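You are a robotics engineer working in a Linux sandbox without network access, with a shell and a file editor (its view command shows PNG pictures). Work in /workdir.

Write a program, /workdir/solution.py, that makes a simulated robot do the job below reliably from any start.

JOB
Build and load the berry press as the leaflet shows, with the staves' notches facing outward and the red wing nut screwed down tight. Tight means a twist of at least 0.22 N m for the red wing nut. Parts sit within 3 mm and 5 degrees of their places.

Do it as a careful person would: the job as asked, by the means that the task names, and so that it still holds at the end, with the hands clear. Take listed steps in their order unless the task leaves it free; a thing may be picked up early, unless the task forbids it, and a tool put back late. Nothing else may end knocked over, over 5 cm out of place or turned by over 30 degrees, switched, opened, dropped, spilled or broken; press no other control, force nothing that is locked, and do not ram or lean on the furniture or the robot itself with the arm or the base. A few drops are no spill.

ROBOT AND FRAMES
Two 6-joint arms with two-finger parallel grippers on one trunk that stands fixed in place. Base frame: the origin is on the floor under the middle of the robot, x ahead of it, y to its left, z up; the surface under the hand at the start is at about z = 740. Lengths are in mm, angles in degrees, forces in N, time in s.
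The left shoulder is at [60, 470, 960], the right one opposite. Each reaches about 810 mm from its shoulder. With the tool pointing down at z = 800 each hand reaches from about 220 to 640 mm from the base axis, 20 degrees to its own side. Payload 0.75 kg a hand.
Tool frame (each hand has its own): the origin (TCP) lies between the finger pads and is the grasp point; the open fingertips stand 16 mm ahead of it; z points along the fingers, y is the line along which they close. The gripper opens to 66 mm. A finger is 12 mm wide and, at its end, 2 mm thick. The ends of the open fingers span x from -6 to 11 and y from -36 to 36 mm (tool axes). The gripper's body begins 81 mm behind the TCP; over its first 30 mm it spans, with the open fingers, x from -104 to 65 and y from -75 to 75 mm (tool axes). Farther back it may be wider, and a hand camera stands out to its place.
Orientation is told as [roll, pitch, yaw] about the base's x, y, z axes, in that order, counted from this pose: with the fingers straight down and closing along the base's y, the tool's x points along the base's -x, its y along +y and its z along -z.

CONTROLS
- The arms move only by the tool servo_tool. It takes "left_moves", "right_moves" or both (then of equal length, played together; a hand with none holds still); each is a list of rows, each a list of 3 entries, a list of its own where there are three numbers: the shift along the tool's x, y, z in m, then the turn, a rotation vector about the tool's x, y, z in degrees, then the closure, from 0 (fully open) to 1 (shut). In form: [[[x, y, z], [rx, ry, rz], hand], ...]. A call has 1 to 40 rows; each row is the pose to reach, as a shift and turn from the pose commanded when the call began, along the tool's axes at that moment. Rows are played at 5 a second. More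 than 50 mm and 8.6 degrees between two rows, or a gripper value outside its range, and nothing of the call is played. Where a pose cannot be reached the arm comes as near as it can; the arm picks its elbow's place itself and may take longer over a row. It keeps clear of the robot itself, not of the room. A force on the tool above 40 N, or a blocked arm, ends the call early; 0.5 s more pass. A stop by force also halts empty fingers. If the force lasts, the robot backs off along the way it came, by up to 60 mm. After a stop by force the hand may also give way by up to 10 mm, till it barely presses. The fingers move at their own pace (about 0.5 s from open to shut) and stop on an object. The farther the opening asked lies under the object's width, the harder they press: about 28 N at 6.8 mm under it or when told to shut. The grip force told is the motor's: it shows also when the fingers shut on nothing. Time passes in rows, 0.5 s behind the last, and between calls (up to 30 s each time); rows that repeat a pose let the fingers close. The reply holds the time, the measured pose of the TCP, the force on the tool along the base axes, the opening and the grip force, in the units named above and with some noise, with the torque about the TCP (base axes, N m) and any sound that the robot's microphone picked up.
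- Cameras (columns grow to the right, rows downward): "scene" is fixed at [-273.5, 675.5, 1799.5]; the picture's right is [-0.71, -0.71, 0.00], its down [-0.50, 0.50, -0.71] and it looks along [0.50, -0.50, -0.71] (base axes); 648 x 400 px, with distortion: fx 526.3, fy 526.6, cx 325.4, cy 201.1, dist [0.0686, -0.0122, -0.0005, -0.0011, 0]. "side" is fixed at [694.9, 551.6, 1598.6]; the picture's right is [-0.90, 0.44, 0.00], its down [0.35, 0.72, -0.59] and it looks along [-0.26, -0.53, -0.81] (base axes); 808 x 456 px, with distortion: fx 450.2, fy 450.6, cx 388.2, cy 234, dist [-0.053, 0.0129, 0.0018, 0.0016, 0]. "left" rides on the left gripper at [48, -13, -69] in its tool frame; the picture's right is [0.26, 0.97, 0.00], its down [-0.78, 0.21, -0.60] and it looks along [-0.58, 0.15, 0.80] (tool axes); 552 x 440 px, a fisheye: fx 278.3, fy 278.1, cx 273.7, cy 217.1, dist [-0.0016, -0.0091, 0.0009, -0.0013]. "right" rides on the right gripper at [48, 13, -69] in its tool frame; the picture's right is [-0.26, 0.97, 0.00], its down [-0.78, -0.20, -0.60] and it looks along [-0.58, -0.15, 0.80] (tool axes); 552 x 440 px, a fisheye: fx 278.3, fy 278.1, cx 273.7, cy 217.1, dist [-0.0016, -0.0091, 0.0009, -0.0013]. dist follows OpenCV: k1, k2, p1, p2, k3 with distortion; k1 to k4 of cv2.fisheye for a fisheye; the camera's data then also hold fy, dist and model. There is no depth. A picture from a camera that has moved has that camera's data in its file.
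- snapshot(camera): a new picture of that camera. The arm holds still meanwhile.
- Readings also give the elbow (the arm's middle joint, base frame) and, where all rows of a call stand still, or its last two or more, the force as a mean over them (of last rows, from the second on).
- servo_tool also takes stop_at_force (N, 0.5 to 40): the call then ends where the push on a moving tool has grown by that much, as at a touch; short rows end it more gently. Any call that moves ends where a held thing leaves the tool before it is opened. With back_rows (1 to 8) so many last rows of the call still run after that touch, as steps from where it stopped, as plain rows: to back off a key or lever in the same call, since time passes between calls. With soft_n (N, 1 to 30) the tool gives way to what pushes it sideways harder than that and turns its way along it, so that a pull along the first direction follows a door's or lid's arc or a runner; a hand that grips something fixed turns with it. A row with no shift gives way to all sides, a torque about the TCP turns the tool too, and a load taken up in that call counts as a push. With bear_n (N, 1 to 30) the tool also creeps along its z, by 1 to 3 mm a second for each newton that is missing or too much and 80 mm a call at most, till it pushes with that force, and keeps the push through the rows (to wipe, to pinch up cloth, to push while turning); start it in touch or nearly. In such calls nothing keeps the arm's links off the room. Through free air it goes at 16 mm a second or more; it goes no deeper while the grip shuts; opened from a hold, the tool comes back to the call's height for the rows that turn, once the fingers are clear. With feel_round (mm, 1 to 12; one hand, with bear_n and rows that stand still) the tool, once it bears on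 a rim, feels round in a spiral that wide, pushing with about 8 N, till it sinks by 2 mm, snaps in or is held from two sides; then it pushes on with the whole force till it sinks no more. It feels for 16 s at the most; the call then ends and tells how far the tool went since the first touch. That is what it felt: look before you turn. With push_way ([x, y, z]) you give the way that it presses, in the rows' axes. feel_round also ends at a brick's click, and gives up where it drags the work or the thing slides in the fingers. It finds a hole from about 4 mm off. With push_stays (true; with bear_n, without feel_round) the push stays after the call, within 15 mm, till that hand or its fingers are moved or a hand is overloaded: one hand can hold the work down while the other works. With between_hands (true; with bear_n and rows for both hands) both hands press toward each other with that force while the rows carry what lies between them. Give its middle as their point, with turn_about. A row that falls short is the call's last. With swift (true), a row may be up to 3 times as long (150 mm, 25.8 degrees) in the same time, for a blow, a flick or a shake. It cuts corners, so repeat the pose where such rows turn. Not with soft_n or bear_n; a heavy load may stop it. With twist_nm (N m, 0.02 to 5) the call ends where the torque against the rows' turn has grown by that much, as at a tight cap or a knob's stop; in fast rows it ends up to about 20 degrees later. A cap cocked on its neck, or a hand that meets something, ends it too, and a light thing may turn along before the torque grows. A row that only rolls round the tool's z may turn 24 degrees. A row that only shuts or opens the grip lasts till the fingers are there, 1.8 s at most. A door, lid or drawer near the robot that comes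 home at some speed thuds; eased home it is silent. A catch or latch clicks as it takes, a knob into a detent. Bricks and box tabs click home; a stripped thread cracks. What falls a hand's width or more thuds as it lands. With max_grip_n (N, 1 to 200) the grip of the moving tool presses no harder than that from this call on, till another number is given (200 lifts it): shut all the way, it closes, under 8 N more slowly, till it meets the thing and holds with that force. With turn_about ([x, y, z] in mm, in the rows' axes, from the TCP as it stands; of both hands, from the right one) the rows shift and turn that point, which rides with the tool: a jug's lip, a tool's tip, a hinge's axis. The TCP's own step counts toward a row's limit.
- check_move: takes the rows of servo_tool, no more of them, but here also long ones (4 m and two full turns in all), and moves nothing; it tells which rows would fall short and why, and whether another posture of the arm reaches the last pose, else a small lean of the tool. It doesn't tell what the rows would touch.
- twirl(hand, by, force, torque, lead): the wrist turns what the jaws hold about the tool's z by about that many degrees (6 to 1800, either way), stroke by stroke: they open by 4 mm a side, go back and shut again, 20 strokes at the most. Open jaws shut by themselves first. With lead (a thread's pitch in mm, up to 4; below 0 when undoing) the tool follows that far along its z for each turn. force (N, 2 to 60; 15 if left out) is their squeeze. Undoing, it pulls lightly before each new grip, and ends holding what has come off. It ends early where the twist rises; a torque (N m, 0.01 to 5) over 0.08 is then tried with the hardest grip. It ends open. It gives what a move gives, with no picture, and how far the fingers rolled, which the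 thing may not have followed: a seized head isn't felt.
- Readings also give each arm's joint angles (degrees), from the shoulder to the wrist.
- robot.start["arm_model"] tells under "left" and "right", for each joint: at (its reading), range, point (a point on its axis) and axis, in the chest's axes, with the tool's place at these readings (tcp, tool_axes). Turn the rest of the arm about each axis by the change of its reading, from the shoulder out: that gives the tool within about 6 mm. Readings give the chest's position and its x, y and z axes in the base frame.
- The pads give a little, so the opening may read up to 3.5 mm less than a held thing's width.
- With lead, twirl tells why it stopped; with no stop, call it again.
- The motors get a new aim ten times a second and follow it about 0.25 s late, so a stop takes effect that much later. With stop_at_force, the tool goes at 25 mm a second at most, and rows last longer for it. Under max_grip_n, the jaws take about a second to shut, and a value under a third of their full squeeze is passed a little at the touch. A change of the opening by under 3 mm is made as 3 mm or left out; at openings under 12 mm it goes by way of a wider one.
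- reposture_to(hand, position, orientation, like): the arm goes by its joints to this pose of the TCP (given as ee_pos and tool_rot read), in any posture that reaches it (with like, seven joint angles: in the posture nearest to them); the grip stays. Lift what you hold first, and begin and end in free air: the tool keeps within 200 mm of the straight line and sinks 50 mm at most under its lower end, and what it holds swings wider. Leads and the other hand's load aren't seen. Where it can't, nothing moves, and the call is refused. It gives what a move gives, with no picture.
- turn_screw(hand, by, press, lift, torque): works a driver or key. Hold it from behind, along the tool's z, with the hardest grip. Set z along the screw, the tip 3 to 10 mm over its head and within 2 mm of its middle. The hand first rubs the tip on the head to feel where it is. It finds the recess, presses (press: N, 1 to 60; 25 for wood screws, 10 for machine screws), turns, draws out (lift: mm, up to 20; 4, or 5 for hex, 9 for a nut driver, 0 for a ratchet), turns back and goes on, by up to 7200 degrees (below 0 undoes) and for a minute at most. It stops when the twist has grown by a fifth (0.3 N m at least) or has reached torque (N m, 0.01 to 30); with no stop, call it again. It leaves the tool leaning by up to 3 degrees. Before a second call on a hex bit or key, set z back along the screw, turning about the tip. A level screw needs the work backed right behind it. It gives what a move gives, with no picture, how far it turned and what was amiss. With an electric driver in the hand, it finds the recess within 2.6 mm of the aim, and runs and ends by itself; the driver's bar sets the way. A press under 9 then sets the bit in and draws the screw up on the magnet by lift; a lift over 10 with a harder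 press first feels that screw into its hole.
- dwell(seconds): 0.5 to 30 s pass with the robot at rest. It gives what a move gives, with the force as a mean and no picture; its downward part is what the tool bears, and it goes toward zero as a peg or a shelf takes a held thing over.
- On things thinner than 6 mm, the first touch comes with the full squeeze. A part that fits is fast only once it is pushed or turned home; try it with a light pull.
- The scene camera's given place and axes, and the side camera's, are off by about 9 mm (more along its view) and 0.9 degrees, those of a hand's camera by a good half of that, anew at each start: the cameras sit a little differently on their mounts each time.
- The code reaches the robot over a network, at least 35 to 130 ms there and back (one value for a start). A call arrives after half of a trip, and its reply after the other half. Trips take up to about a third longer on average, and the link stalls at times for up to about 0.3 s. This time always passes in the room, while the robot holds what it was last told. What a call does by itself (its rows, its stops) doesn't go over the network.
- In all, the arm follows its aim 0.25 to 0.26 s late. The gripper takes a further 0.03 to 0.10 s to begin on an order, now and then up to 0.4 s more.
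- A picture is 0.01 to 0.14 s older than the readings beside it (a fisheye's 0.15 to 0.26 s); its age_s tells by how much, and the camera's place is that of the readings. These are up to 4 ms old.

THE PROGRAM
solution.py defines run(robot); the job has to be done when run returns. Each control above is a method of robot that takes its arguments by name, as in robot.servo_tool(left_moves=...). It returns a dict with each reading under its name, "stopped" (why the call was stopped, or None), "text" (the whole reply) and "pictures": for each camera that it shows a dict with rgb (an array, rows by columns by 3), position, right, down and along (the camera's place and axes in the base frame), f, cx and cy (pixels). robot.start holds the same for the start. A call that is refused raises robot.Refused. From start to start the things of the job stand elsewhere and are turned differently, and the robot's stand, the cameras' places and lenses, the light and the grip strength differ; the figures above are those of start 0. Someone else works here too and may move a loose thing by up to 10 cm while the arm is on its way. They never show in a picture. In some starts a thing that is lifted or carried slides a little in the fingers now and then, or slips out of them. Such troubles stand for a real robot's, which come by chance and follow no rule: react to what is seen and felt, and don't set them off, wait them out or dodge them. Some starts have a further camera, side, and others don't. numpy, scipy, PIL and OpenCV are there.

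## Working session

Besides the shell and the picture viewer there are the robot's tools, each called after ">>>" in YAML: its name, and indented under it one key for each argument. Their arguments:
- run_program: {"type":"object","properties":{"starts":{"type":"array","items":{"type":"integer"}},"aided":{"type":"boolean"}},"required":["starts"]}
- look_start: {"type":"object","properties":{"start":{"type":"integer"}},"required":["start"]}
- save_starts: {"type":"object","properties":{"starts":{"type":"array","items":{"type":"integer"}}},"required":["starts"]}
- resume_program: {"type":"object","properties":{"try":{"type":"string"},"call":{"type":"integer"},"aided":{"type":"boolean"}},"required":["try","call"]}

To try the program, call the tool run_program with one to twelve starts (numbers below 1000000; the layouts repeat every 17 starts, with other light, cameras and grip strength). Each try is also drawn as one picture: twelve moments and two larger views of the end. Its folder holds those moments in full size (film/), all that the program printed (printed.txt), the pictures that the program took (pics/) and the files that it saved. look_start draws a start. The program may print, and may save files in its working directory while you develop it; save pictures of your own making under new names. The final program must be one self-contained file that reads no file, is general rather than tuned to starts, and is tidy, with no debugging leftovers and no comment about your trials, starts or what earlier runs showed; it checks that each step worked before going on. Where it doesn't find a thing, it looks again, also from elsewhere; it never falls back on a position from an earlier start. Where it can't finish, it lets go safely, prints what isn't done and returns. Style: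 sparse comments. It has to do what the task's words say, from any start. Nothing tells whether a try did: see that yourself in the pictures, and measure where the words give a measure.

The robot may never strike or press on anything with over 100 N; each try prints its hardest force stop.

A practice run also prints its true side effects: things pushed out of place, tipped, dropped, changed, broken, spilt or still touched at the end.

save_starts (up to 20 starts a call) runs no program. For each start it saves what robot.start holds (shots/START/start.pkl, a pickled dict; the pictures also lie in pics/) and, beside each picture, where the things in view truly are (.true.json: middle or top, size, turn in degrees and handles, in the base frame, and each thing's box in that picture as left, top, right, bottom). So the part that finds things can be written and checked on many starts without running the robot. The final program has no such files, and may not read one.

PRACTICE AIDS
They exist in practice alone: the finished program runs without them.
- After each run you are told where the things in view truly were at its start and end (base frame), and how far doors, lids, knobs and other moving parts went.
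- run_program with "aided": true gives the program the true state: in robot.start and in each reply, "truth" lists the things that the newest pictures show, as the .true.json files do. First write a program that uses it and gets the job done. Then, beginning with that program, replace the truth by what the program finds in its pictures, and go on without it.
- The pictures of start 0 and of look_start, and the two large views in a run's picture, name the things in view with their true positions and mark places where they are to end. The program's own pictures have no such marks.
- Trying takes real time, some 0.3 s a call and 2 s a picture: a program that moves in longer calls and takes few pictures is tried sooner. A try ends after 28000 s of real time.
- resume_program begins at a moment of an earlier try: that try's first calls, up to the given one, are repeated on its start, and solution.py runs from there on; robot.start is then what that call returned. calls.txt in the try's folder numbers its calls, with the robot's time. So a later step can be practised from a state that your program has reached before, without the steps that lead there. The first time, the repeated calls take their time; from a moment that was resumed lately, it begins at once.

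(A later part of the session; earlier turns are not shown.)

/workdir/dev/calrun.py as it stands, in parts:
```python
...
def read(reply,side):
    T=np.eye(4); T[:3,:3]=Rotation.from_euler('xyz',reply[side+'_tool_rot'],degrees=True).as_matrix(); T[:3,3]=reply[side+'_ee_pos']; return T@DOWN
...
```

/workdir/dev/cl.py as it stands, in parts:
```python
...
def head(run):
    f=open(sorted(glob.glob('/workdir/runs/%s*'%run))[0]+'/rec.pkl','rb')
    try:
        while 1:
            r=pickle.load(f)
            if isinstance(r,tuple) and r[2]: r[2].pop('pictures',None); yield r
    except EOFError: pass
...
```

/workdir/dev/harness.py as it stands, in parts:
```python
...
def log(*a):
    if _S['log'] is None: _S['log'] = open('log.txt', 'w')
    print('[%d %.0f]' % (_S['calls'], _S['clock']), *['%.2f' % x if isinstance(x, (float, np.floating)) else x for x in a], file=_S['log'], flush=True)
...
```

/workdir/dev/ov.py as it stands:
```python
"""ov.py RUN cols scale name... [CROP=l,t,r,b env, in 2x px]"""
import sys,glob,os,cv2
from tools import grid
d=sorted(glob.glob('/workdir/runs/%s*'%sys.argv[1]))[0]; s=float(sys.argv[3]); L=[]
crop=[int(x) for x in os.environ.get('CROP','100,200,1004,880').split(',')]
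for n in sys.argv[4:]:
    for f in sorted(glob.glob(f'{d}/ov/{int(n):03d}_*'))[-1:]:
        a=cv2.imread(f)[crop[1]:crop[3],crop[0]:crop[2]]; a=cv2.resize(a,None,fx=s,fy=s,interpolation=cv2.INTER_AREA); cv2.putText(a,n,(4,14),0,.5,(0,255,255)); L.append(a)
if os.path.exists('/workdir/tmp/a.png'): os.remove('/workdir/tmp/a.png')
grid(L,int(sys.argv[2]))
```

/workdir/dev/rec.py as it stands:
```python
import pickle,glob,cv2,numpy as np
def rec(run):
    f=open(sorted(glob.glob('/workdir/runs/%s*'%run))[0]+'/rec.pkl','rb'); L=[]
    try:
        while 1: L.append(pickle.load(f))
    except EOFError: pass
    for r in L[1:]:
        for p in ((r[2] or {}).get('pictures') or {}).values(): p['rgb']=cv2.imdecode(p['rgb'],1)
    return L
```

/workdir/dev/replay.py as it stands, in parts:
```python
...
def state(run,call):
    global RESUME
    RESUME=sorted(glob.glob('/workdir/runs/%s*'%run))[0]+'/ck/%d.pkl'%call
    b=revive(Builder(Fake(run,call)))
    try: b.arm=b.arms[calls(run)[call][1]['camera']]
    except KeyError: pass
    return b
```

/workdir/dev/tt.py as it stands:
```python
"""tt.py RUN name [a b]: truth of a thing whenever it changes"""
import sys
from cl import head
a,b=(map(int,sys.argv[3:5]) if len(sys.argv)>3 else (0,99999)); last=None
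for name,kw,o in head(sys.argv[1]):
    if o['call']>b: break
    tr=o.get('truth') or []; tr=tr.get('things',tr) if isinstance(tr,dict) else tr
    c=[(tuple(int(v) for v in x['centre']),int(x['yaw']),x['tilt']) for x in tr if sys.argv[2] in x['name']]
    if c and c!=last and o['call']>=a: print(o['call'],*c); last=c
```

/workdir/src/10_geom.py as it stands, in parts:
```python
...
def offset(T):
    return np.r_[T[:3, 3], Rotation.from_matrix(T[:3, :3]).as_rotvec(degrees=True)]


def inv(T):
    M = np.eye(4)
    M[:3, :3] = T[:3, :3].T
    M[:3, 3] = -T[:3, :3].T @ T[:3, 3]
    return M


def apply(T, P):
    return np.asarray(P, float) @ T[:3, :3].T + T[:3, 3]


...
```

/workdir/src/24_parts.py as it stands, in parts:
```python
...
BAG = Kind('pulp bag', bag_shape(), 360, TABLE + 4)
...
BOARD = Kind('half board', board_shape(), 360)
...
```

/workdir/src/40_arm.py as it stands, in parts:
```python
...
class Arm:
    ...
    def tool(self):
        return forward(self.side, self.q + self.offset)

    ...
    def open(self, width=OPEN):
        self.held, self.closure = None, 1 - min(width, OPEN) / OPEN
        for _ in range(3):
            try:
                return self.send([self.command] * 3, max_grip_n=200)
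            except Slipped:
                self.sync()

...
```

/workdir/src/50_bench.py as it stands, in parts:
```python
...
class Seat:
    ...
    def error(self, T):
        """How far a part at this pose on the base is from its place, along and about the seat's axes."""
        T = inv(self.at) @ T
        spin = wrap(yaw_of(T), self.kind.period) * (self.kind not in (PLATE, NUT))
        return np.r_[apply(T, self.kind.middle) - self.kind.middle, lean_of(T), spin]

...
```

```bash
cd /workdir && echo 37; W=230 ./lg 024_start37 | awk -F'[][ ]' '$2>=588' | grep -v 'settled' | head -14; python3 dev/cl.py 024_start37 607 609; echo 41; W=200 ./lg 024_start41 | awk -F'[][ ]' '$2>=722 && $2<=742' | grep -v settled | head -12;  python3 dev/cl.py 024_start41 736 737
```

```text
37
[593 922] grip 0.54 [-0.3 -0.4 0.7 0.3 -0.7 0]
[593 922] aim press 0.42 [0.4 0.2 0.5 0.1 0 -0.2] [0.2 0.2 0.3 0.1 0.1 0.2]
[593 922] gate [-0.4 -0.1 -0.7 0.6 -0.3 0.3]
[594 925] sunk to 23 [-1.3 -2.9 -33.7 -0.4 0 0.5] [0.4 3.7 13.9]
[596 930] arrived [-1.2 1.9 0.4 0 0.2 0.1]
[597 930] grip 0.66 [0.5 0.3 -0.6 -0.3 -2.3 -0.1]
[597 930] aim press 0.32 [-0.1 0.6 0.3 0 -0.1 -0.3] [0.2 0.3 0.4 0.1 0.1 0.2]
[603 937] grip 0.59 [-0.1 -0.1 0.5 0 0 0]
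[603 937] aim press 0.45 [0.5 0.1 0 0 0 0.1] [0.2 0.3 0.4 0.2 0.1 0.3]
[603 937] gate [-0.4 -0.8 -4 -0.1 -0.4 0]
[604 940] sunk to 23 [-2.3 -0.7 -28.9 -0.7 0 0.5] [-2.7 -7.6 5.3]
[605 941] sunk to 17 [-5 -1.9 -25.8 -1.5 0.3 1.4] [0.4 1.5 16.8]
[607 949] arrived [0.7 1.9 1.7 0.1 0.4 0.3]
[608 949] grip 0.50 [3.2 -0.9 2.1 -1.7 -4.2 -2.1]
607 949 r servo 22 rows to -153 124 105 | -19 -1 43 | 1.00  -> 259.5 -89.2 791.8 | 2 18 167 F 0 1 4 T -0.25 0.11 -0.13 w 14.3 32.7 
608 snap right
609 950 r servo 6 rows to -2 -3 13 | -1 5 -2 | 1.00  -> 262.5 -91.6 786.9 | 4 22 170 F -2 -9 6 T 0.62 0.73 0.23 w 14.3 32.7 
41
[727 1157] grip 0.61 [-1.9 0.7 1 -0.3 11.9 -1.5]
[727 1157] aim press 0.46 [-0.2 -0.1 0.4 0.3 0.3 0.1] [0.6 0.8 0.5 0.4 0.3 0.3]
[727 1157] gate [3.1 5 -2.9 11.1 -5 1.2]
[730 1160] grip 0.53 [-0.3 0.1 0.3 -0.2 0.2 0]
[730 1160] aim press 0.24 [-0.9 0.1 1 0.1 0.2 0] [0.9 1.1 0.9 0.4 0.4 0.5]
[730 1160] gate [1.5 0.5 0.9 0.7 -0.2 0.2]
[733 1163] grip 0.12 [3.8 0.2 5.7 0.1 13.7 -1.5]
[733 1163] aim press 0.27 [0 1.5 -0.7 0.5 0.3 -0.2] [0.8 1.1 0.4 0.4 0.3 0.4]
[733 1163] gate [2.5 2.6 -9.8 12.7 -5.2 1.3]
[734 1166] sunk to 44.30 [0.1 0.7 -58.4 11.4 -4.1 1.7] [0.7 0.9 6.5]
[737 1176] SHORT ["right hand out of reach, approached as far as the arm can: row 3 (row 3: the arm would meet the robot's body; short by 24.0 mm and 1.0 degrees)"]
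[738 1177] RECOVER plate held [313.5 -114.8 818] 27.80
736 1175 r servo 32 rows to 204 -61 -71 | 39 -9 14 | 1.00  -> 316.1 -99.0 854.7 | -13 -74 44 F 1 4 1 T -0.09 0.19 -0.04 w 27.8 28.6 
737 1176 r servo 6 rows to 74 29 16 | -7 -1 6 | 1.00  -> 301.5 -85.0 826.5 | 9 -74 27 F -2 -5 3 T -0.10 0.20 -0.05 w 27.8 28.6 
```

```bash
cd /workdir && for s in 34 35 36 37 38 39 41 42 43; do ./lg 024_start$s | awk '/MARK hoop/{f=1} /MARK half/{f=0} f' | grep -E 'move.*True|sunk|seated|RECOV' | sed -E 's/move (.).* lean ([0-9]+).*/M\1\2/; s/sunk to ([0-9.]+) \[([^ ]+) ([^ ]+) ([^ ]+) .*/\1:(\2 \3 \4)/; s/^\[[0-9 ]+\] //; s/seated half board score//; s/ base.*//; s/RECOVER.*/REC/' | tr '\n' ' ' | sed "s/^/$s /; s/ M/\n   M/g" | cut -c1-330; echo; done; cd dev; CROP=150,100,950,750 python3 ov.py 024_start37 2 0.75 593 603
```

```text
34 sunk to -2 [-0.6 0.9 1.2 0.2 0.1 0] [-0.3 -0.5 4.1]
   Ml12 23:(-0.6 1.1 -22.8) 17:(-1 1.5 -17.3) 0.50:(3.1 4.9 -11.7) 23:(0.9 0.3 -25.7) 17:(0.6 -0.1 -17.3) 0.50:(5.8 2.1 -10.9) 23:(-0.2 0.2 -22.9) 17:(-1.3 1.5 -17.6) 0.50:(-0.7 0.9 -3.3)  0.51 [-0.3 -0.2 0 0 0.3] 
   Mr12 23:(-0.4 0.7 -24) 17:(0.6 2.7 -13.3) 0.50:(0.3 0.9 -0.4)  0.76 [-0.9 0.1 0 0 -0.3] TRUE [-1.2 1.4 0] yaw 0.8 tilt 0 

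35 sunk to -2 [0.6 0.5 0.8 0.2 -0.1 0] [-1.1 -2 5.1]
   Ml24 23:(-0.2 1.8 -27) 17:(1.4 4.9 -18.1) 0.50:(-3.7 -1.8 0.7)  0.60 [0 -1.5 0 0 0.4] TRUE [-4.6 -0.6 0] yaw 8.2 tilt 0 sunk to -2 [-1.5 -0.9 1 -0.1 0.1 0] [-0.9 -1.3 4]
   Ml24 23:(0.4 -0.4 -22.7) 17:(-0.2 0.1 -16.9) 0.50:(-1.1 1.1 -1.6)  0.57 [1.6 0.6 0 0 0.4]  

36 sunk to -2 [1 0.8 -2.6 0.2 -0.5 0.1] [-3.8 -10.1 7.7] sunk to -2 [0.1 -1.3 -2.8 -0.2 -0.3 0] [2.4 5.6 12]
   Ml12 23:(0 1.2 -24.3) 17:(-0.1 1.3 -19.4) 0.50:(-0.1 -0.3 -2.2)  0.73 [-2 -0.2 0 0 -0.1] TRUE [-1.4 -1.5 0] yaw -0.5 tilt 0 sunk to -2 [-1.7 -2.1 -1.8 -0.7 0 0.1] [-2.4 -5.9 8.8] sunk to -2 [-2.2 -3.6 -1.7 -1.2 0.1 0.2] [-0.5 2.4 12]
   Ml12
   Ml12 23:(-3.4 -2.9 -30.3) 23:(-1.9 0.5 -29.7) 17:(-1.1 -1.3 -11.2) 0.50:(-1 0.2 -1.6)  0.76 [0.6 0.4 0 0 -0.3]  

37
   Mr24 23:(1.1 -2 -27.9) 17:(1.9 -5.1 -20.9) 0.50:(-2.3 2 -2.2)  0.61 [0.3 1.3 0 0 -2.2] 
   Mr12
   Mr12 23:(-0.4 -1.4 -32.9) 23:(-1.3 -2.2 -33.7) 23:(-1.5 -2.5 -33.6) 23:(-1.3 -2.9 -33.7) 23:(-2.3 -0.7 -28.9) 17:(-5 -1.9 -25.8) REC REC REC 

38 sunk to -2 [-0.5 1.2 0 0.3 0 -0.3] [-6.6 -13.4 6.7]
   Ml12 23:(1.4 -0.8 -21.4) 17:(-0.5 0.4 -15.6) 0.50:(-1.3 -0.9 -3)  0.76 [0.4 0.3 0 0 -0.5] TRUE [0.2 -0.7 0] yaw -0.3 tilt 0 sunk to -2 [-0.9 -0.6 0.5 -0.3 0.2 0] [0.9 1.4 7.2]
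   Ml12 23:(-1.5 -0.8 -26.2) 17:(-4.3 -0.9 -17.9) 0.50:(-1.5 -0.8 -1.6)  0.72 [-0.8 1.5 0 0 0.1]  

39 sunk to -2 [-0.7 0.8 1.7 0.5 -0.2 -0.3] [-11.8 -12.4 2.7]
   Ml24 23:(0 0.8 -29) 17:(0.7 4.3 -20.7) 0.50:(-3.2 1.2 -3.4)  0.29 [-1.7 2 0 0 4.1] AMISS 
   Ml12 0.50:(-0.1 -0.8 -0.5)  0.78 [-0.5 0.4 0 0 -0.2]  sunk to -2 [-1.7 -0.5 1.3 0 0.3 -0.1] [0.2 0.1 4.5]
   Ml24 23:(0.8 0 -23.4) 17:(1.3 -0.4 -16.5) 0.50:(0 1.6 -0.5)  0.54 [0.8 0 0 0 1.2] TRUE [1 0.1 0] yaw 1.3 tilt 0 

41
   Mr24 23:(-1.8 -1.2 -22.6) 17:(-1.9 -1.2 -16.3) 0.50:(0.5 0.8 -0.5)  0.72 [-0.4 0.6 0 0 -0.1] TRUE [-1.1 -0.1 0] yaw 0.2 tilt 0
   Mr12 23:(0.5 0.4 -22.7) 17:(0 -0.9 -19.9) 0.50:(-1.6 -1.5 -0.9)  0.73 [0.8 -0.2 0 0 -0.2]  

42 sunk to -2 [-0.8 -0.9 -0.6 -0.2 0.1 0.1] [-1.5 -2.9 6]
   Ml12 REC
   Ml12 REC
   Ml12 23:(0.6 -0.7 -25) 17:(1.1 -0.7 -16.6) 0.50:(0.8 0.1 -6.5) 23:(0.1 -1.6 -22) 17:(-0.7 -1.6 -16.4) 0.50:(-1.2 1.3 -6.2) 23:(1 -0.2 -18.7) 17:(-0.6 0.2 -15.9) 0.50:(-2 0 0.2)  0.61 [-0.5 1.6 0 0 2.3] TRUE [0.3 1.1 0] yaw 1.5 tilt 0 sunk to -2 [-1.4 -1.4 -0.1 -0.5 0 0.1] [-1.1 -1.1 5.1]
   Ml12 23:(-0.4 3.4 -27.3) 17:(2.1 1.2 -12) 0.50:(-0.4 -0.5 -0.2)  0.80 [0.2 -0.5 0 0 -0.4]  

43 sunk to -2 [0.6 0.5 -0.7 -0.2 0 0.2] [0.7 2.9 3.8]
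   Ml12 
```

View /workdir/tmp/a.png

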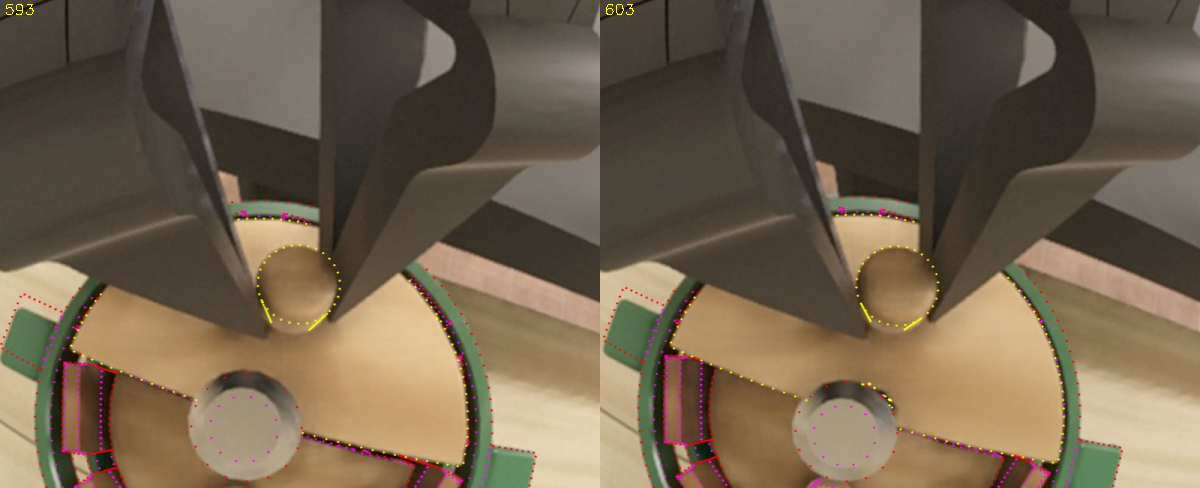

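```bash
cd /workdir/dev; python3 tt.py 024_start37 board 555 606 | tr '\n' ' '; echo; python3 tt.py 024_start37 hoop 420 606 | tr '\n' ' '; echo;  python3 tt.py 024_start37 stave 593 593; ../lg 024_start37 'hoop|place base' | tail -5; python3 - <<'E'
from replay import *
b=state('024_start37',593); print(offset(b.base)); print([ (t.kind.name[:2],t.seat.error(inv(b.base)@t.T).round(1).tolist()) for t in b.things if t.seat and t.kind is not BAG])
print(apply(b.arm.tool@b.arm.grip,BOARD.middle),BOARD.middle)
E
```

```text
555 ((264, -538, 760), 87, 0) 557 ((263, -536, 760), 87, 1) 558 ((266, -538, 785), 87, 1) 559 ((448, -305, 840), -96, 22) 560 ((305, 49, 994), 74, 5) 561 ((262, 79, 905), 93, 0) 563 ((283, 72, 908), 92, 1) 565 ((283, 73, 913), 92, 2) 566 ((283, 71, 908), 93, 2) 567 ((283, 72, 908), 92, 2) 569 ((283, 73, 905), 92, 0) 570 ((283, 73, 911), 92, 0) 571 ((268, 73, 920), 93, 1) 573 ((283, 71, 905), 93, 0) 574 ((281, 71, 907), 92, 0) 575 ((282, 73, 908), 92, 0) 577 ((283, 73, 905), 92, 1) 578 ((283, 74, 916), 91, 2) 579 ((268, 72, 917), 92, 2) 581 ((283, 71, 909), 92, 0) 582 ((282, 72, 909), 92, 0) 584 ((283, 73, 905), 92, 1) 585 ((283, 74, 915), 92, 1) 586 ((267, 72, 917), 93, 2) 588 ((283, 70, 905), 92, 0) 589 ((283, 73, 913), 92, 0) 590 ((283, 72, 912), 92, 0) 591 ((281, 70, 907), 93, 1) 592 ((283, 72, 909), 92, 0) 594 ((283, 74, 904), 92, 2) 595 ((283, 74, 914), 92, 2) 596 ((267, 72, 920), 93, 2) 598 ((283, 71, 909), 93, 0) 599 ((282, 72, 910), 93, 1) 600 ((282, 73, 912), 93, 1) 601 ((283, 73, 912), 93, 1) 602 ((283, 72, 912), 93, 0) 604 ((284, 72, 901), 92, 8) 605 ((285, 73, 898), 90, 15) 606 ((284, 74, 912), 90, 14) 
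420 ((413, 280, 748), 0, 0) 490 ((412, 280, 748), 0, 0) 491 ((412, 281, 766), 1, 0) 492 ((312, 69, 900), 93, 1) 494 ((309, 72, 894), 93, 0) 495 ((308, 74, 895), 93, 1) 498 ((310, 71, 902), 93, 0) 499 ((310, 71, 899), 93, 0) 501 ((310, 71, 885), 93, 0) 502 ((310, 72, 881), 93, 0) 504 ((310, 72, 875), 93, 0) 522 ((310, 72, 875), 92, 0) 528 ((311, 71, 875), 92, 0) 545 ((311, 72, 875), 92, 0) 547 ((315, 74, 876), 94, 0) 548 ((315, 73, 875), 93, 0) 573 ((314, 73, 875), 93, 0) 590 ((313, 73, 875), 93, 0) 604 ((312, 73, 875), 93, 0) 606 ((311, 73, 875), 93, 0) 
593 ((361, 38, 837), 56, 0) ((292, 13, 838), -16, 1) ((374, 76, 838), 92, 3) ((261, 35, 838), -51, 3) ((248, 70, 838), -87, 3) ((358, 112, 838), 129, 0) ((325, 133, 837), 165, 0) ((258, 107, 838), -123, 3) ((287, 131, 838), -159, 1) ((331, 14, 837), 21, 0)
[484 754] plan hoop 0 cost 1.4 87 [48]
[486 756] sight hoop score 0.61 merit 0.40 [-2.3 2.7 0 0 0 0.1] [-1 1.2 1.9 0.1 1.6 0]
[507 787] PLACED hoop score 0.51 [-0.2 0.3 -2.4 1.2 -0.5]
[507 787] seated hoop score 0.51 [-0.2 0.3 -2.4 1.2 -0.5] TRUE [0.4 0.5 -0.6] yaw 0.6 tilt 0 base [-10.6 9.4]
[507 787] MARK hoop real 937
[320.1  63.  740.    0.    0.  -87.6]
[('ho', [-0.2, 0.3, -2.4, 1.2, -0.5]), ('st', [1.5, 0.8, -0.5, 0.6, -1.6]), ('st', [1.4, 0.4, 1.4, 0.3, -0.3]), ('st', [-1.2, -0.1, 0.7, 1.9, -0.6]), ('st', [0.7, 1.2, 1.1, 1.3, -1.1]), ('st', [-0.2, -0.2, 2.0, 0.6, 0.5]), ('st', [0.3, 0.6, 1.0, 0.3, 0.0]), ('st', [-0.6, 0.0, 0.3, 1.4, -0.6]), ('st', [0.2, -0.5, 2.5, 0.2, 0.2]), ('st', [-0.2, 0.1, -1.5, 0.7, -0.6]), ('st', [0.3, -0.3, 3.3, 0.6, 0.2]), ('ha', [0.3, 1.3, -0.0, 0.0, -2.2])]
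[293.8  61.7 908.5] [ 0.   0.1 20. ]
```

```bash
cd /workdir; ./lg 024_start37 | awk -F'[][ ]' '$2>=536 && $2<=553' | cut -c1-110; python3 dev/cl.py 024_start37 544 549 | cut -c1-150; python3 dev/tt.py 024_start37 board 540 552; grep -h SHORT runs/024*/log.txt | sed -E 's/.*\(row/(row/' | cut -c1-120
```

```text
[536 831] settled [-0.8 1.1 0.9 0.1 0 -0.3]
[537 831] grip 0.31 [3 0.3 -1 0.8 -9.6 -0.3]
[537 831] aim press 0.45 [-0.4 1.3 1 -0.3 -0.2 0.4] [0.3 0.2 0.3 0.1 0.2 0.2]
[537 831] gate [-5.5 6.3 1.2 8 6.1 -0.1]
[542 837] settled [-0.5 0.1 -2.9 -0.9 -0.5 -0.1]
[543 837] grip 0.31 [-0.1 0.4 -1.2 0.2 -5.9 -1.5]
[543 837] aim press 0.55 [-0.6 0.4 0.3 -0.2 -0.2 0.2] [0.3 0.2 0.3 0.1 0.2 0.2]
[543 837] gate [-1.7 2.2 -2.6 4.4 2.7 1.1]
[544 840] sunk to 0.50 [-2.3 2 -2.2 4.1 2.8 0.9] [0.5 0.7 5.7]
[545 842] settled [-0.5 0.6 2 0.2 0 0.1]
[550 847] PLACED half board score 0.65 [0.1 1.3 -1.3 1.6 -2.4]
[550 847] seated half board score 0.61 [0.3 1.3 0 0 -2.2] 
[550 847] plan half board 1 cost 6.9 40 [67]
[550 847] move right 37 lean 12 [267.2 -542.3 740] [292.6 61.8 852] True
[551 852] arrived [2.4 -0.7 1.4 0 -0.4 0.3]
[552 852] sight half board score 0.72 merit 0.49 [3.4 10.8 0 0 0 0.5] [4.7 -1.8 5.1 0.4 -0.5 0]
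[552 852] plan half board 1 cost 7.0 40 [62]
[552 852] move right 37 lean 12 [256.6 -538.3 740] [292.6 61.8 852] True
[553 854] arrived [2.5 -0.5 1.3 -0.1 -0.4 0.1]
544 840 r servo 9 rows to -23 -1 18 | 0 -0 0 | 1.00  -> 347.0 67.5 896.3 | 2 51 -51 F 0 1 6 T -0.12 0.15 0.31 w 14.3 32.9 
545 842 r servo 4 rows to -0 -1 -2 | 1 5 -1 | 1.00  -> 347.5 66.4 894.6 | 3 56 -49 F -4 -3 3 T -0.05 -0.27 -0.20 w 14.3 33.0 
546 842 r servo 1 rows to 8 3 -4 | -1 -0 -1 | 1.00  -> 348.0 66.4 894.8 | 3 56 -49 F -8 -9 -2 T 0.13 -0.04 -0.24 w 14.3 32.9 
547 844 r servo 3 rows to 0 0 0 | 0 0 0 | 0.61 {'max_grip_n': 200} -> 347.5 67.3 895.6 | 3 56 -49 F -5 -5 1 T 0.08 0.00 -0.06 w 26.2 0.0 
548 845 r servo 6 rows to 7 -1 -49 | -0 -0 -1 | 0.61  -> 370.4 38.1 918.3 | 3 56 -49 F 14 14 -4 T 0.12 -0.10 -0.27 w 26.5 0.0 
549 847 r servo 3 rows to 0 0 0 | 0 0 0 | 0.00 {'max_grip_n': 200} -> 369.0 36.2 918.3 | 2 56 -49 F -0 0 -4 T 0.13 -0.12 -0.25 w 65.9 0.0 
540 ((264, -538, 760), 87, 0)
(row 3: the arm would meet the robot's body; short by 4.0 mm and 0.0 degrees)"]
(row 1: the arm would meet the robot's body; short by 6.0 mm and 2.0 degrees)"]
(row 3: the arm would meet the robot's body; short by 4.0 mm and 0.0 degrees)"]
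(row 2: the arm would meet the robot's body; short by 6.0 mm and 1.0 degrees)"]
(row 13: the arm would meet the robot's body; short by 3.0 mm and 0.0 degrees)"]
(row 3: the arm would meet the robot's body; short by 24.0 mm and 1.0 degrees)"]
(row 3: joint 6 at its end (1 is at the shoulder); short by 25.0 mm and 1.0 degrees)']
(row 3: joint 6 at its end (1 is at the shoulder); short by 27.0 mm and 1.0 degrees)']
(row 11: the arm would meet the robot's body; short by 3.0 mm and 0.0 degrees)"]
```

```bash
cd /workdir/dev; cat > b4.py <<'E'
import sys,re,glob,numpy as np
from cl import head
for run in sys.argv[1:]:
    L=open(glob.glob('/workdir/runs/%s*/log.txt'%run)[0]).read().split('\n'); ev={}
    for l in L:
        m=re.match(r'\[(\d+) \d+\] (sunk to (23|17)|gate)',l)
        if m: ev[int(m[1])]=m[3] or 'g'
    out=[]; prev=None
    for name,kw,o in head(run):
        tr=o.get('truth') or []
        st=[x for x in tr if 'stave' in x['name'] and x['centre'][2]>830]; bo=[x for x in tr if 'board' in x['name']]; ba=[x for x in tr if 'base' in x['name']]; ho=[x for x in tr if 'hoop' in x['name']]
        if len(st)==10: ax=np.mean([x['centre'] for x in st],0)
        if o['call'] in ev and bo and bo[0]['centre'][2]>875 and ba:
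            a=np.radians(ba[0]['yaw']); R=np.array([[np.cos(a),np.sin(a)],[-np.sin(a),np.cos(a)]]); d=R@(bo[0]['centre']-ax)[:2]; s=np.sign(d[1])
            t='%s(%.1f %.1f z%d t%d)'%(ev[o['call']],d[0]*s,d[1]*s-26.5,bo[0]['centre'][2]-872,bo[0]['tilt'])
            if ev[o['call']]=='g': prev=t+'h%s'%((R@(ho[0]['centre']-ax)[:2]*s).round().astype(int)) if ho else t
            else: out+=[prev or '',t]; prev=None
    print(run[-2:],*out[:10])
E
python3 b4.py 024_start34 024_start35 024_start36 024_start38 024_start39 024_start41 024_start42
```

```text
34 g(0.1 0.6 z36 t1)h[1 1] 23(-1.2 -0.3 z21 t4)  17(-3.0 1.0 z11 t4)
35 g(0.5 0.9 z36 t1)h[-1  2] 23(0.7 0.5 z27 t8)  17(2.6 0.8 z19 t22)
36 g(-0.9 -1.2 z36 t1)h[ 0 -2] 23(-0.9 -1.2 z23 t1)  17(-0.9 -1.2 z18 t1)
38 g(-0.1 -0.8 z41 t1)h[-2  2] 23(-1.3 -1.7 z22 t1)  17(0.0 0.2 z16 t1)
39 g(0.4 -0.8 z40 t2)h[ 0 -2] 23(0.4 -0.8 z25 t2)  17(1.3 0.3 z18 t2)
41 g(-0.3 0.8 z37 t1)h[-1 -2] 23(-1.1 1.9 z23 t1)  17(-1.1 1.9 z16 t1)
42 g(0.3 0.0 z36 t2)h[-2  0] 23(-0.7 0.1 z25 t1)  17(-0.8 -0.9 z17 t1) g(-0.6 0.8 z38 t1)h[-2  1] 23(-1.6 0.8 z21 t1)  17(-1.5 1.8 z16 t1) g(1.0 -0.3 z37 t4)h[0 1] 23(-0.0 -0.3 z19 t3)
```

```bash
cd /workdir; wc -l src/*.py; cat src/60_hands.py
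```

```text
   90 src/10_geom.py
   37 src/15_kin.py
  137 src/18_shape.py
   41 src/20_shapes.py
   27 src/22_base.py
   73 src/24_parts.py
   48 src/30_view.py
   27 src/32_colours.py
  160 src/35_fit.py
  105 src/37_find.py
   44 src/38_calib.py
  182 src/40_arm.py
  158 src/45_plan.py
  239 src/50_bench.py
  132 src/55_planner.py
  207 src/60_hands.py
  198 src/70_job.py
 1905 total


# ---------------------------------------------------------------- handling

GENTLE = (7, 3)
NUDGE = 3.0


class Handler(Planner):
    rack_known = False

    def roomy(self, arm, T):
        return self.relief().room(apply(T, hand_cloud(arm.side, OPEN))) >= 7.5

    def pick(self, thing, arm, grasp, T, rise):
        """Looks at a part from just behind the grasp and takes it; False if it isn't as expected."""
        kind, twist = thing.kind, inv(thing.T) @ T
        hover = T @ grasp.T @ pose(z=-BACK)
        opening = OPEN if abs(wrap(yaw_of(twist), kind.period)) > 1 else grasp.opening
        wide = OPEN if self.roomy(arm, hover) else opening
        if abs(arm.width - wide) > 4:
            arm.open(wide)
        self.travel(arm, hover)
        if not self.sight(arm, thing):
            thing.failures[arm.side, grasp] += bool(thing.seat)
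            return False
        if max(gap(T, thing.T @ twist)) > 9:
            return False
        goal = thing.T @ twist @ grasp.entry
        near = goal @ pose(z=-28)
        arm.closure = 1 - opening / OPEN
        arm.follow(arm.line(goal @ pose(z=-38)) + arm.line(near, goal @ pose(z=-38)))
        arm.settle(near, within=1.2)
        arm.move(goal, GENTLE)
        arm.settle(goal, within=1.8)
        arm.close(200)
        log('gripped', arm.width, grasp.width, arm.squeeze, change(goal, arm.tool))  #D
        if kind is STAVE and 12 < arm.width < 15:
            arm.open(17)
            arm.move(shifted(arm.tool, 5 * EZ), GENTLE)
            arm.close(200)
            log('gripped again', arm.width, change(goal, arm.tool))  #D
        if not -4.5 < arm.width - grasp.width < 3.5:
            thing.failures[arm.side, grasp] += 1
            self.release(arm, opening)
            return False
        arm.held, arm.grasp, arm.grip, arm.girth = thing, grasp, inv(grasp.T), arm.width
        thing.seat, thing.amiss = None, False
        arm.move(shifted(arm.tool, rise * EZ), GENTLE, rest=0)
        return True

    def sight(self, arm, thing):
        """Measures a part's pose from near by; False if it isn't there."""
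        kind = thing.kind
        mates = [t for t in self.of(kind) if norm(t.T[:3, 3] - thing.T[:3, 3]) < 110 and bool(t.seat) == bool(thing.seat)]
        doubt = (1.5, 1.5, 0.5, 1, 1, 3) if thing.seat else (1.5, 1.5, 0, 1, 1, 2) if kind is STAVE else (6, 6, 0, 0, 0, 6)
        view, bodies = self.look(arm, {t: doubt for t in mates}, bool(thing.seat), 26)
        if kind is STAVE and not self.rack_known:
            self.rack_known = True
            self.flip_staves()
            flipped = self.look(arm, {t: doubt for t in mates}, False, 26, arm.view(view.pic))[1]
            log('rack', [round(sum(b[t].score for t in mates), 1) for b in (bodies, flipped)])  #D
            if sum(flipped[t].score - bodies[t].score for t in mates) > 0:
                return False
            self.flip_staves()
        good = merit(view, bodies[thing])
        log('sight', kind.name, 'score %.2f merit %.2f' % (bodies[thing].score, good), bodies[thing].d, change(arm.tool, view.tool))  #D
        if bodies[thing].score < 0.35 or (good < 0.08 and not thing.seat):
            if not thing.seat:
                self.find(thing)
            return False
        arm.adopt(view)
        thing.T = bodies[thing].T
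        return True

    def flip_staves(self):
        for thing in self.of(STAVE):
            thing.T = thing.T @ pose(yaw=180)

    def aim(self, arm, goal, seat, reach=6):
        """Looks at the held part and its seat; returns the tool pose that puts the one in the other."""
        doubts = {t: (0.7, 0.7, 0.5, 0.7, 0.7, 1) for t in self.things if t.seat and seat and seat.kind not in (BAG, STAVE)}
        view, bodies = self.look(arm, doubts, bool(seat), reach)
        log('aim', 'press %.2f' % bodies['press'].score, change(arm.tool, view.tool), view.spread)  #D
        if seat:
            arm.adopt(view)
            arm.bias = 0.8 * arm.bias + 0.2 * arm.offset
        return goal @ inv(arm.grip)

    def align(self, arm, goal, seat, height):
        """Steadies the held part that high over its goal, by eye; returns the tool pose at the goal."""
        for _ in range(3):
            T = goal @ inv(arm.grip)
            arm.settle(lean_to_reach(arm.side, shifted(T, height * EZ), arm.grip[:3, 3]), arm.grip[:3, 3], 0.7 if seat else 3)
            if not seat:
                break
            T = self.aim(arm, goal, seat)
            d = arm.miss(shifted(T, height * EZ), arm.grip[:3, 3])
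            log('gate', d)  #D
            if norm(d[:2]) < 1.1 and norm(d[3:]) < 2.2:
                break
        return T

    def present(self, arm, goal, seat):
        """Brings the held part to rest just over the mouth of its seat; returns the tool pose under it at the goal's level."""
        depth, start = 2, goal
        if seat:
            frame = self.base @ seat.at
            depth, start, goal = seat.depth, *(frame @ shift @ inv(frame) @ goal for shift in (seat.aside, seat.mouth))
        self.travel(arm, lean_to_reach(arm.side, shifted(start @ inv(arm.grip), (depth + 16) * EZ), arm.grip[:3, 3]))
        T = self.aim(arm, goal, seat, 16)
        over, gate = (lean_to_reach(arm.side, shifted(T, (depth + h) * EZ), arm.grip[:3, 3]) for h in (14, 4))
        arm.follow(arm.line(over) + arm.line(gate, over), GENTLE)
        return self.align(arm, goal, seat, depth + 4)

    @staticmethod
    def sink(arm, T, height):
        """Lowers the held part straight down to that height over its goal; returns the height it has reached."""
        arm.move(shifted(arm.tool, (arm.miss(T, arm.grip[:3, 3])[2] + height) * EZ), CREEP, rest=1)
        log('sunk to', height, arm.miss(T, arm.grip[:3, 3]), arm.force)  #D
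        return -arm.miss(T, arm.grip[:3, 3])[2]

    def lower(self, arm, goal, seat):
        """Takes the held part to its goal; False if it hangs on the way."""
        if seat and seat.pause and gap(arm.tool @ arm.grip, goal)[0] < 10:
            return self.bed(arm, goal, seat, NUDGE)
        T, fall = self.present(arm, goal, seat), seat.fall if seat else 0
        if seat and self.sink(arm, T, seat.depth - 10) > seat.depth - 3:
            return False
        if seat and seat.pause:
            if seat.depth > seat.pause + 13 and self.sink(arm, T, seat.pause) > seat.pause + 7:
                return False
            return self.bed(arm, goal, seat, seat.pause)
        return any(self.sink(arm, T, fall - 2) < fall + limit for limit in (1.5, 4.5))

    def bed(self, arm, goal, seat, height):
        """The last millimetres into a seat that doesn't guide the part."""
        T = self.align(arm, goal, seat, height)
        height = self.sink(arm, T, 0.5)
        if height < 4.5:
            arm.settle(shifted(T, height * EZ), arm.grip[:3, 3], 0.8)
        return height < 4.5

    def put(self, arm, goal, seat):
        """Sets the held part down; where it hangs, backs off and returns False."""
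        thing = arm.held
        if not self.lower(arm, goal, seat):
            arm.sag = SAG
            arm.move(shifted(arm.tool, (arm.miss(goal @ inv(arm.grip), arm.grip[:3, 3])[2] + clearance(seat) + 5) * EZ), GENTLE)
            return False
        thing.T, thing.seat = goal, seat
        self.release(arm, min(arm.width + 6, arm.grasp.opening + 2) if thing.kind is BAG else arm.grasp.opening + 2)
        if seat:
            self.inspect(arm, thing)
        return True

    def set_aside(self, arm):
        """Puts the held part on a free spot of the table."""
        kind, relief, home = arm.held.kind, self.relief(arm.held), SHOULDER[arm.side]
        for T in self.spots(kind, relief, lambda p: norm(p - arm.tool[:3, 3]) + 3 * abs(norm((p - home)[:2]) - 430)):
            cost, goal = station(arm.side, kind, T, arm.grasp, relief, clearance(None))
            if cost < 6:
                return self.put(arm, goal, None)
        return False

    def release(self, arm, opening):
        arm.ease()
        arm.open(opening)
        hover = arm.tool @ pose(z=-BACK)
        arm.move(hover, (10, 3), rest=0)
        if self.roomy(arm, hover):
            arm.open()

    def inspect(self, arm, thing):
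        """Measures how a part and its mate sit in their seats, and marks those that have to be set again."""
        pic = arm.picture()
        view, bodies = self.look(arm, {thing: (2, 2, 3, 3, 3, 3)}, True, 12, arm.view(pic))
        error = thing.seat.error(inv(self.base) @ bodies[thing].T)
        log('PLACED', thing.kind.name, 'score %.2f' % bodies[thing].score, error)  #D
        mates = [thing]
        if thing.seat.pause and error[2] < 4:
            mates = [t for t in self.of(thing.kind) if t.seat]
            for t in mates:
                t.T = pose(*t.T[:2, 3], TABLE + t.seat.at[2, 3], yaw_of(t.T))
            view, bodies = self.look(arm, {t: (2, 2, 0, 0, 0, 3) for t in mates}, True, 12, arm.view(pic))
        arm.adopt(view)
        for t in mates:
            if t is thing or bodies[t].score > 0.55:
                t.T = bodies[t].T
                t.amiss = t.seat.rejects(inv(self.base) @ t.T)
            log('seated' if t is thing else 'mate', t.kind.name, 'score %.2f' % bodies[t].score, t.seat.error(inv(self.base) @ t.T), 'AMISS' * t.amiss, true_error(self, t))  #D

    def recover(self, arm):
        """After a move that was cut short: lifts the hand clear, and finds the part again if it has fallen."""
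        thing = arm.held
        dropped = thing and arm.width < arm.girth / 2
        log('RECOVER', thing and thing.kind.name, 'held' * bool(arm.held), 'dropped' * bool(dropped), arm.tool[:3, 3], arm.width)  #D
        arm.sync()
        if dropped:
            thing.T, arm.held = pose(*(arm.tool @ arm.grip)[:2, 3], thing.kind.level, yaw_of(arm.tool @ arm.grip)), None
        elif not arm.held:
            arm.open(max(arm.width, 14))
        arm.move(lean_to_reach(arm.side, shifted(arm.tool, 30 * EZ), np.zeros(3)), GENTLE)
        if dropped:
            arm.move(lean_to_reach(arm.side, shifted(arm.tool, 40 * EZ), np.zeros(3)))
            arm.open()
            self.find(thing)
```

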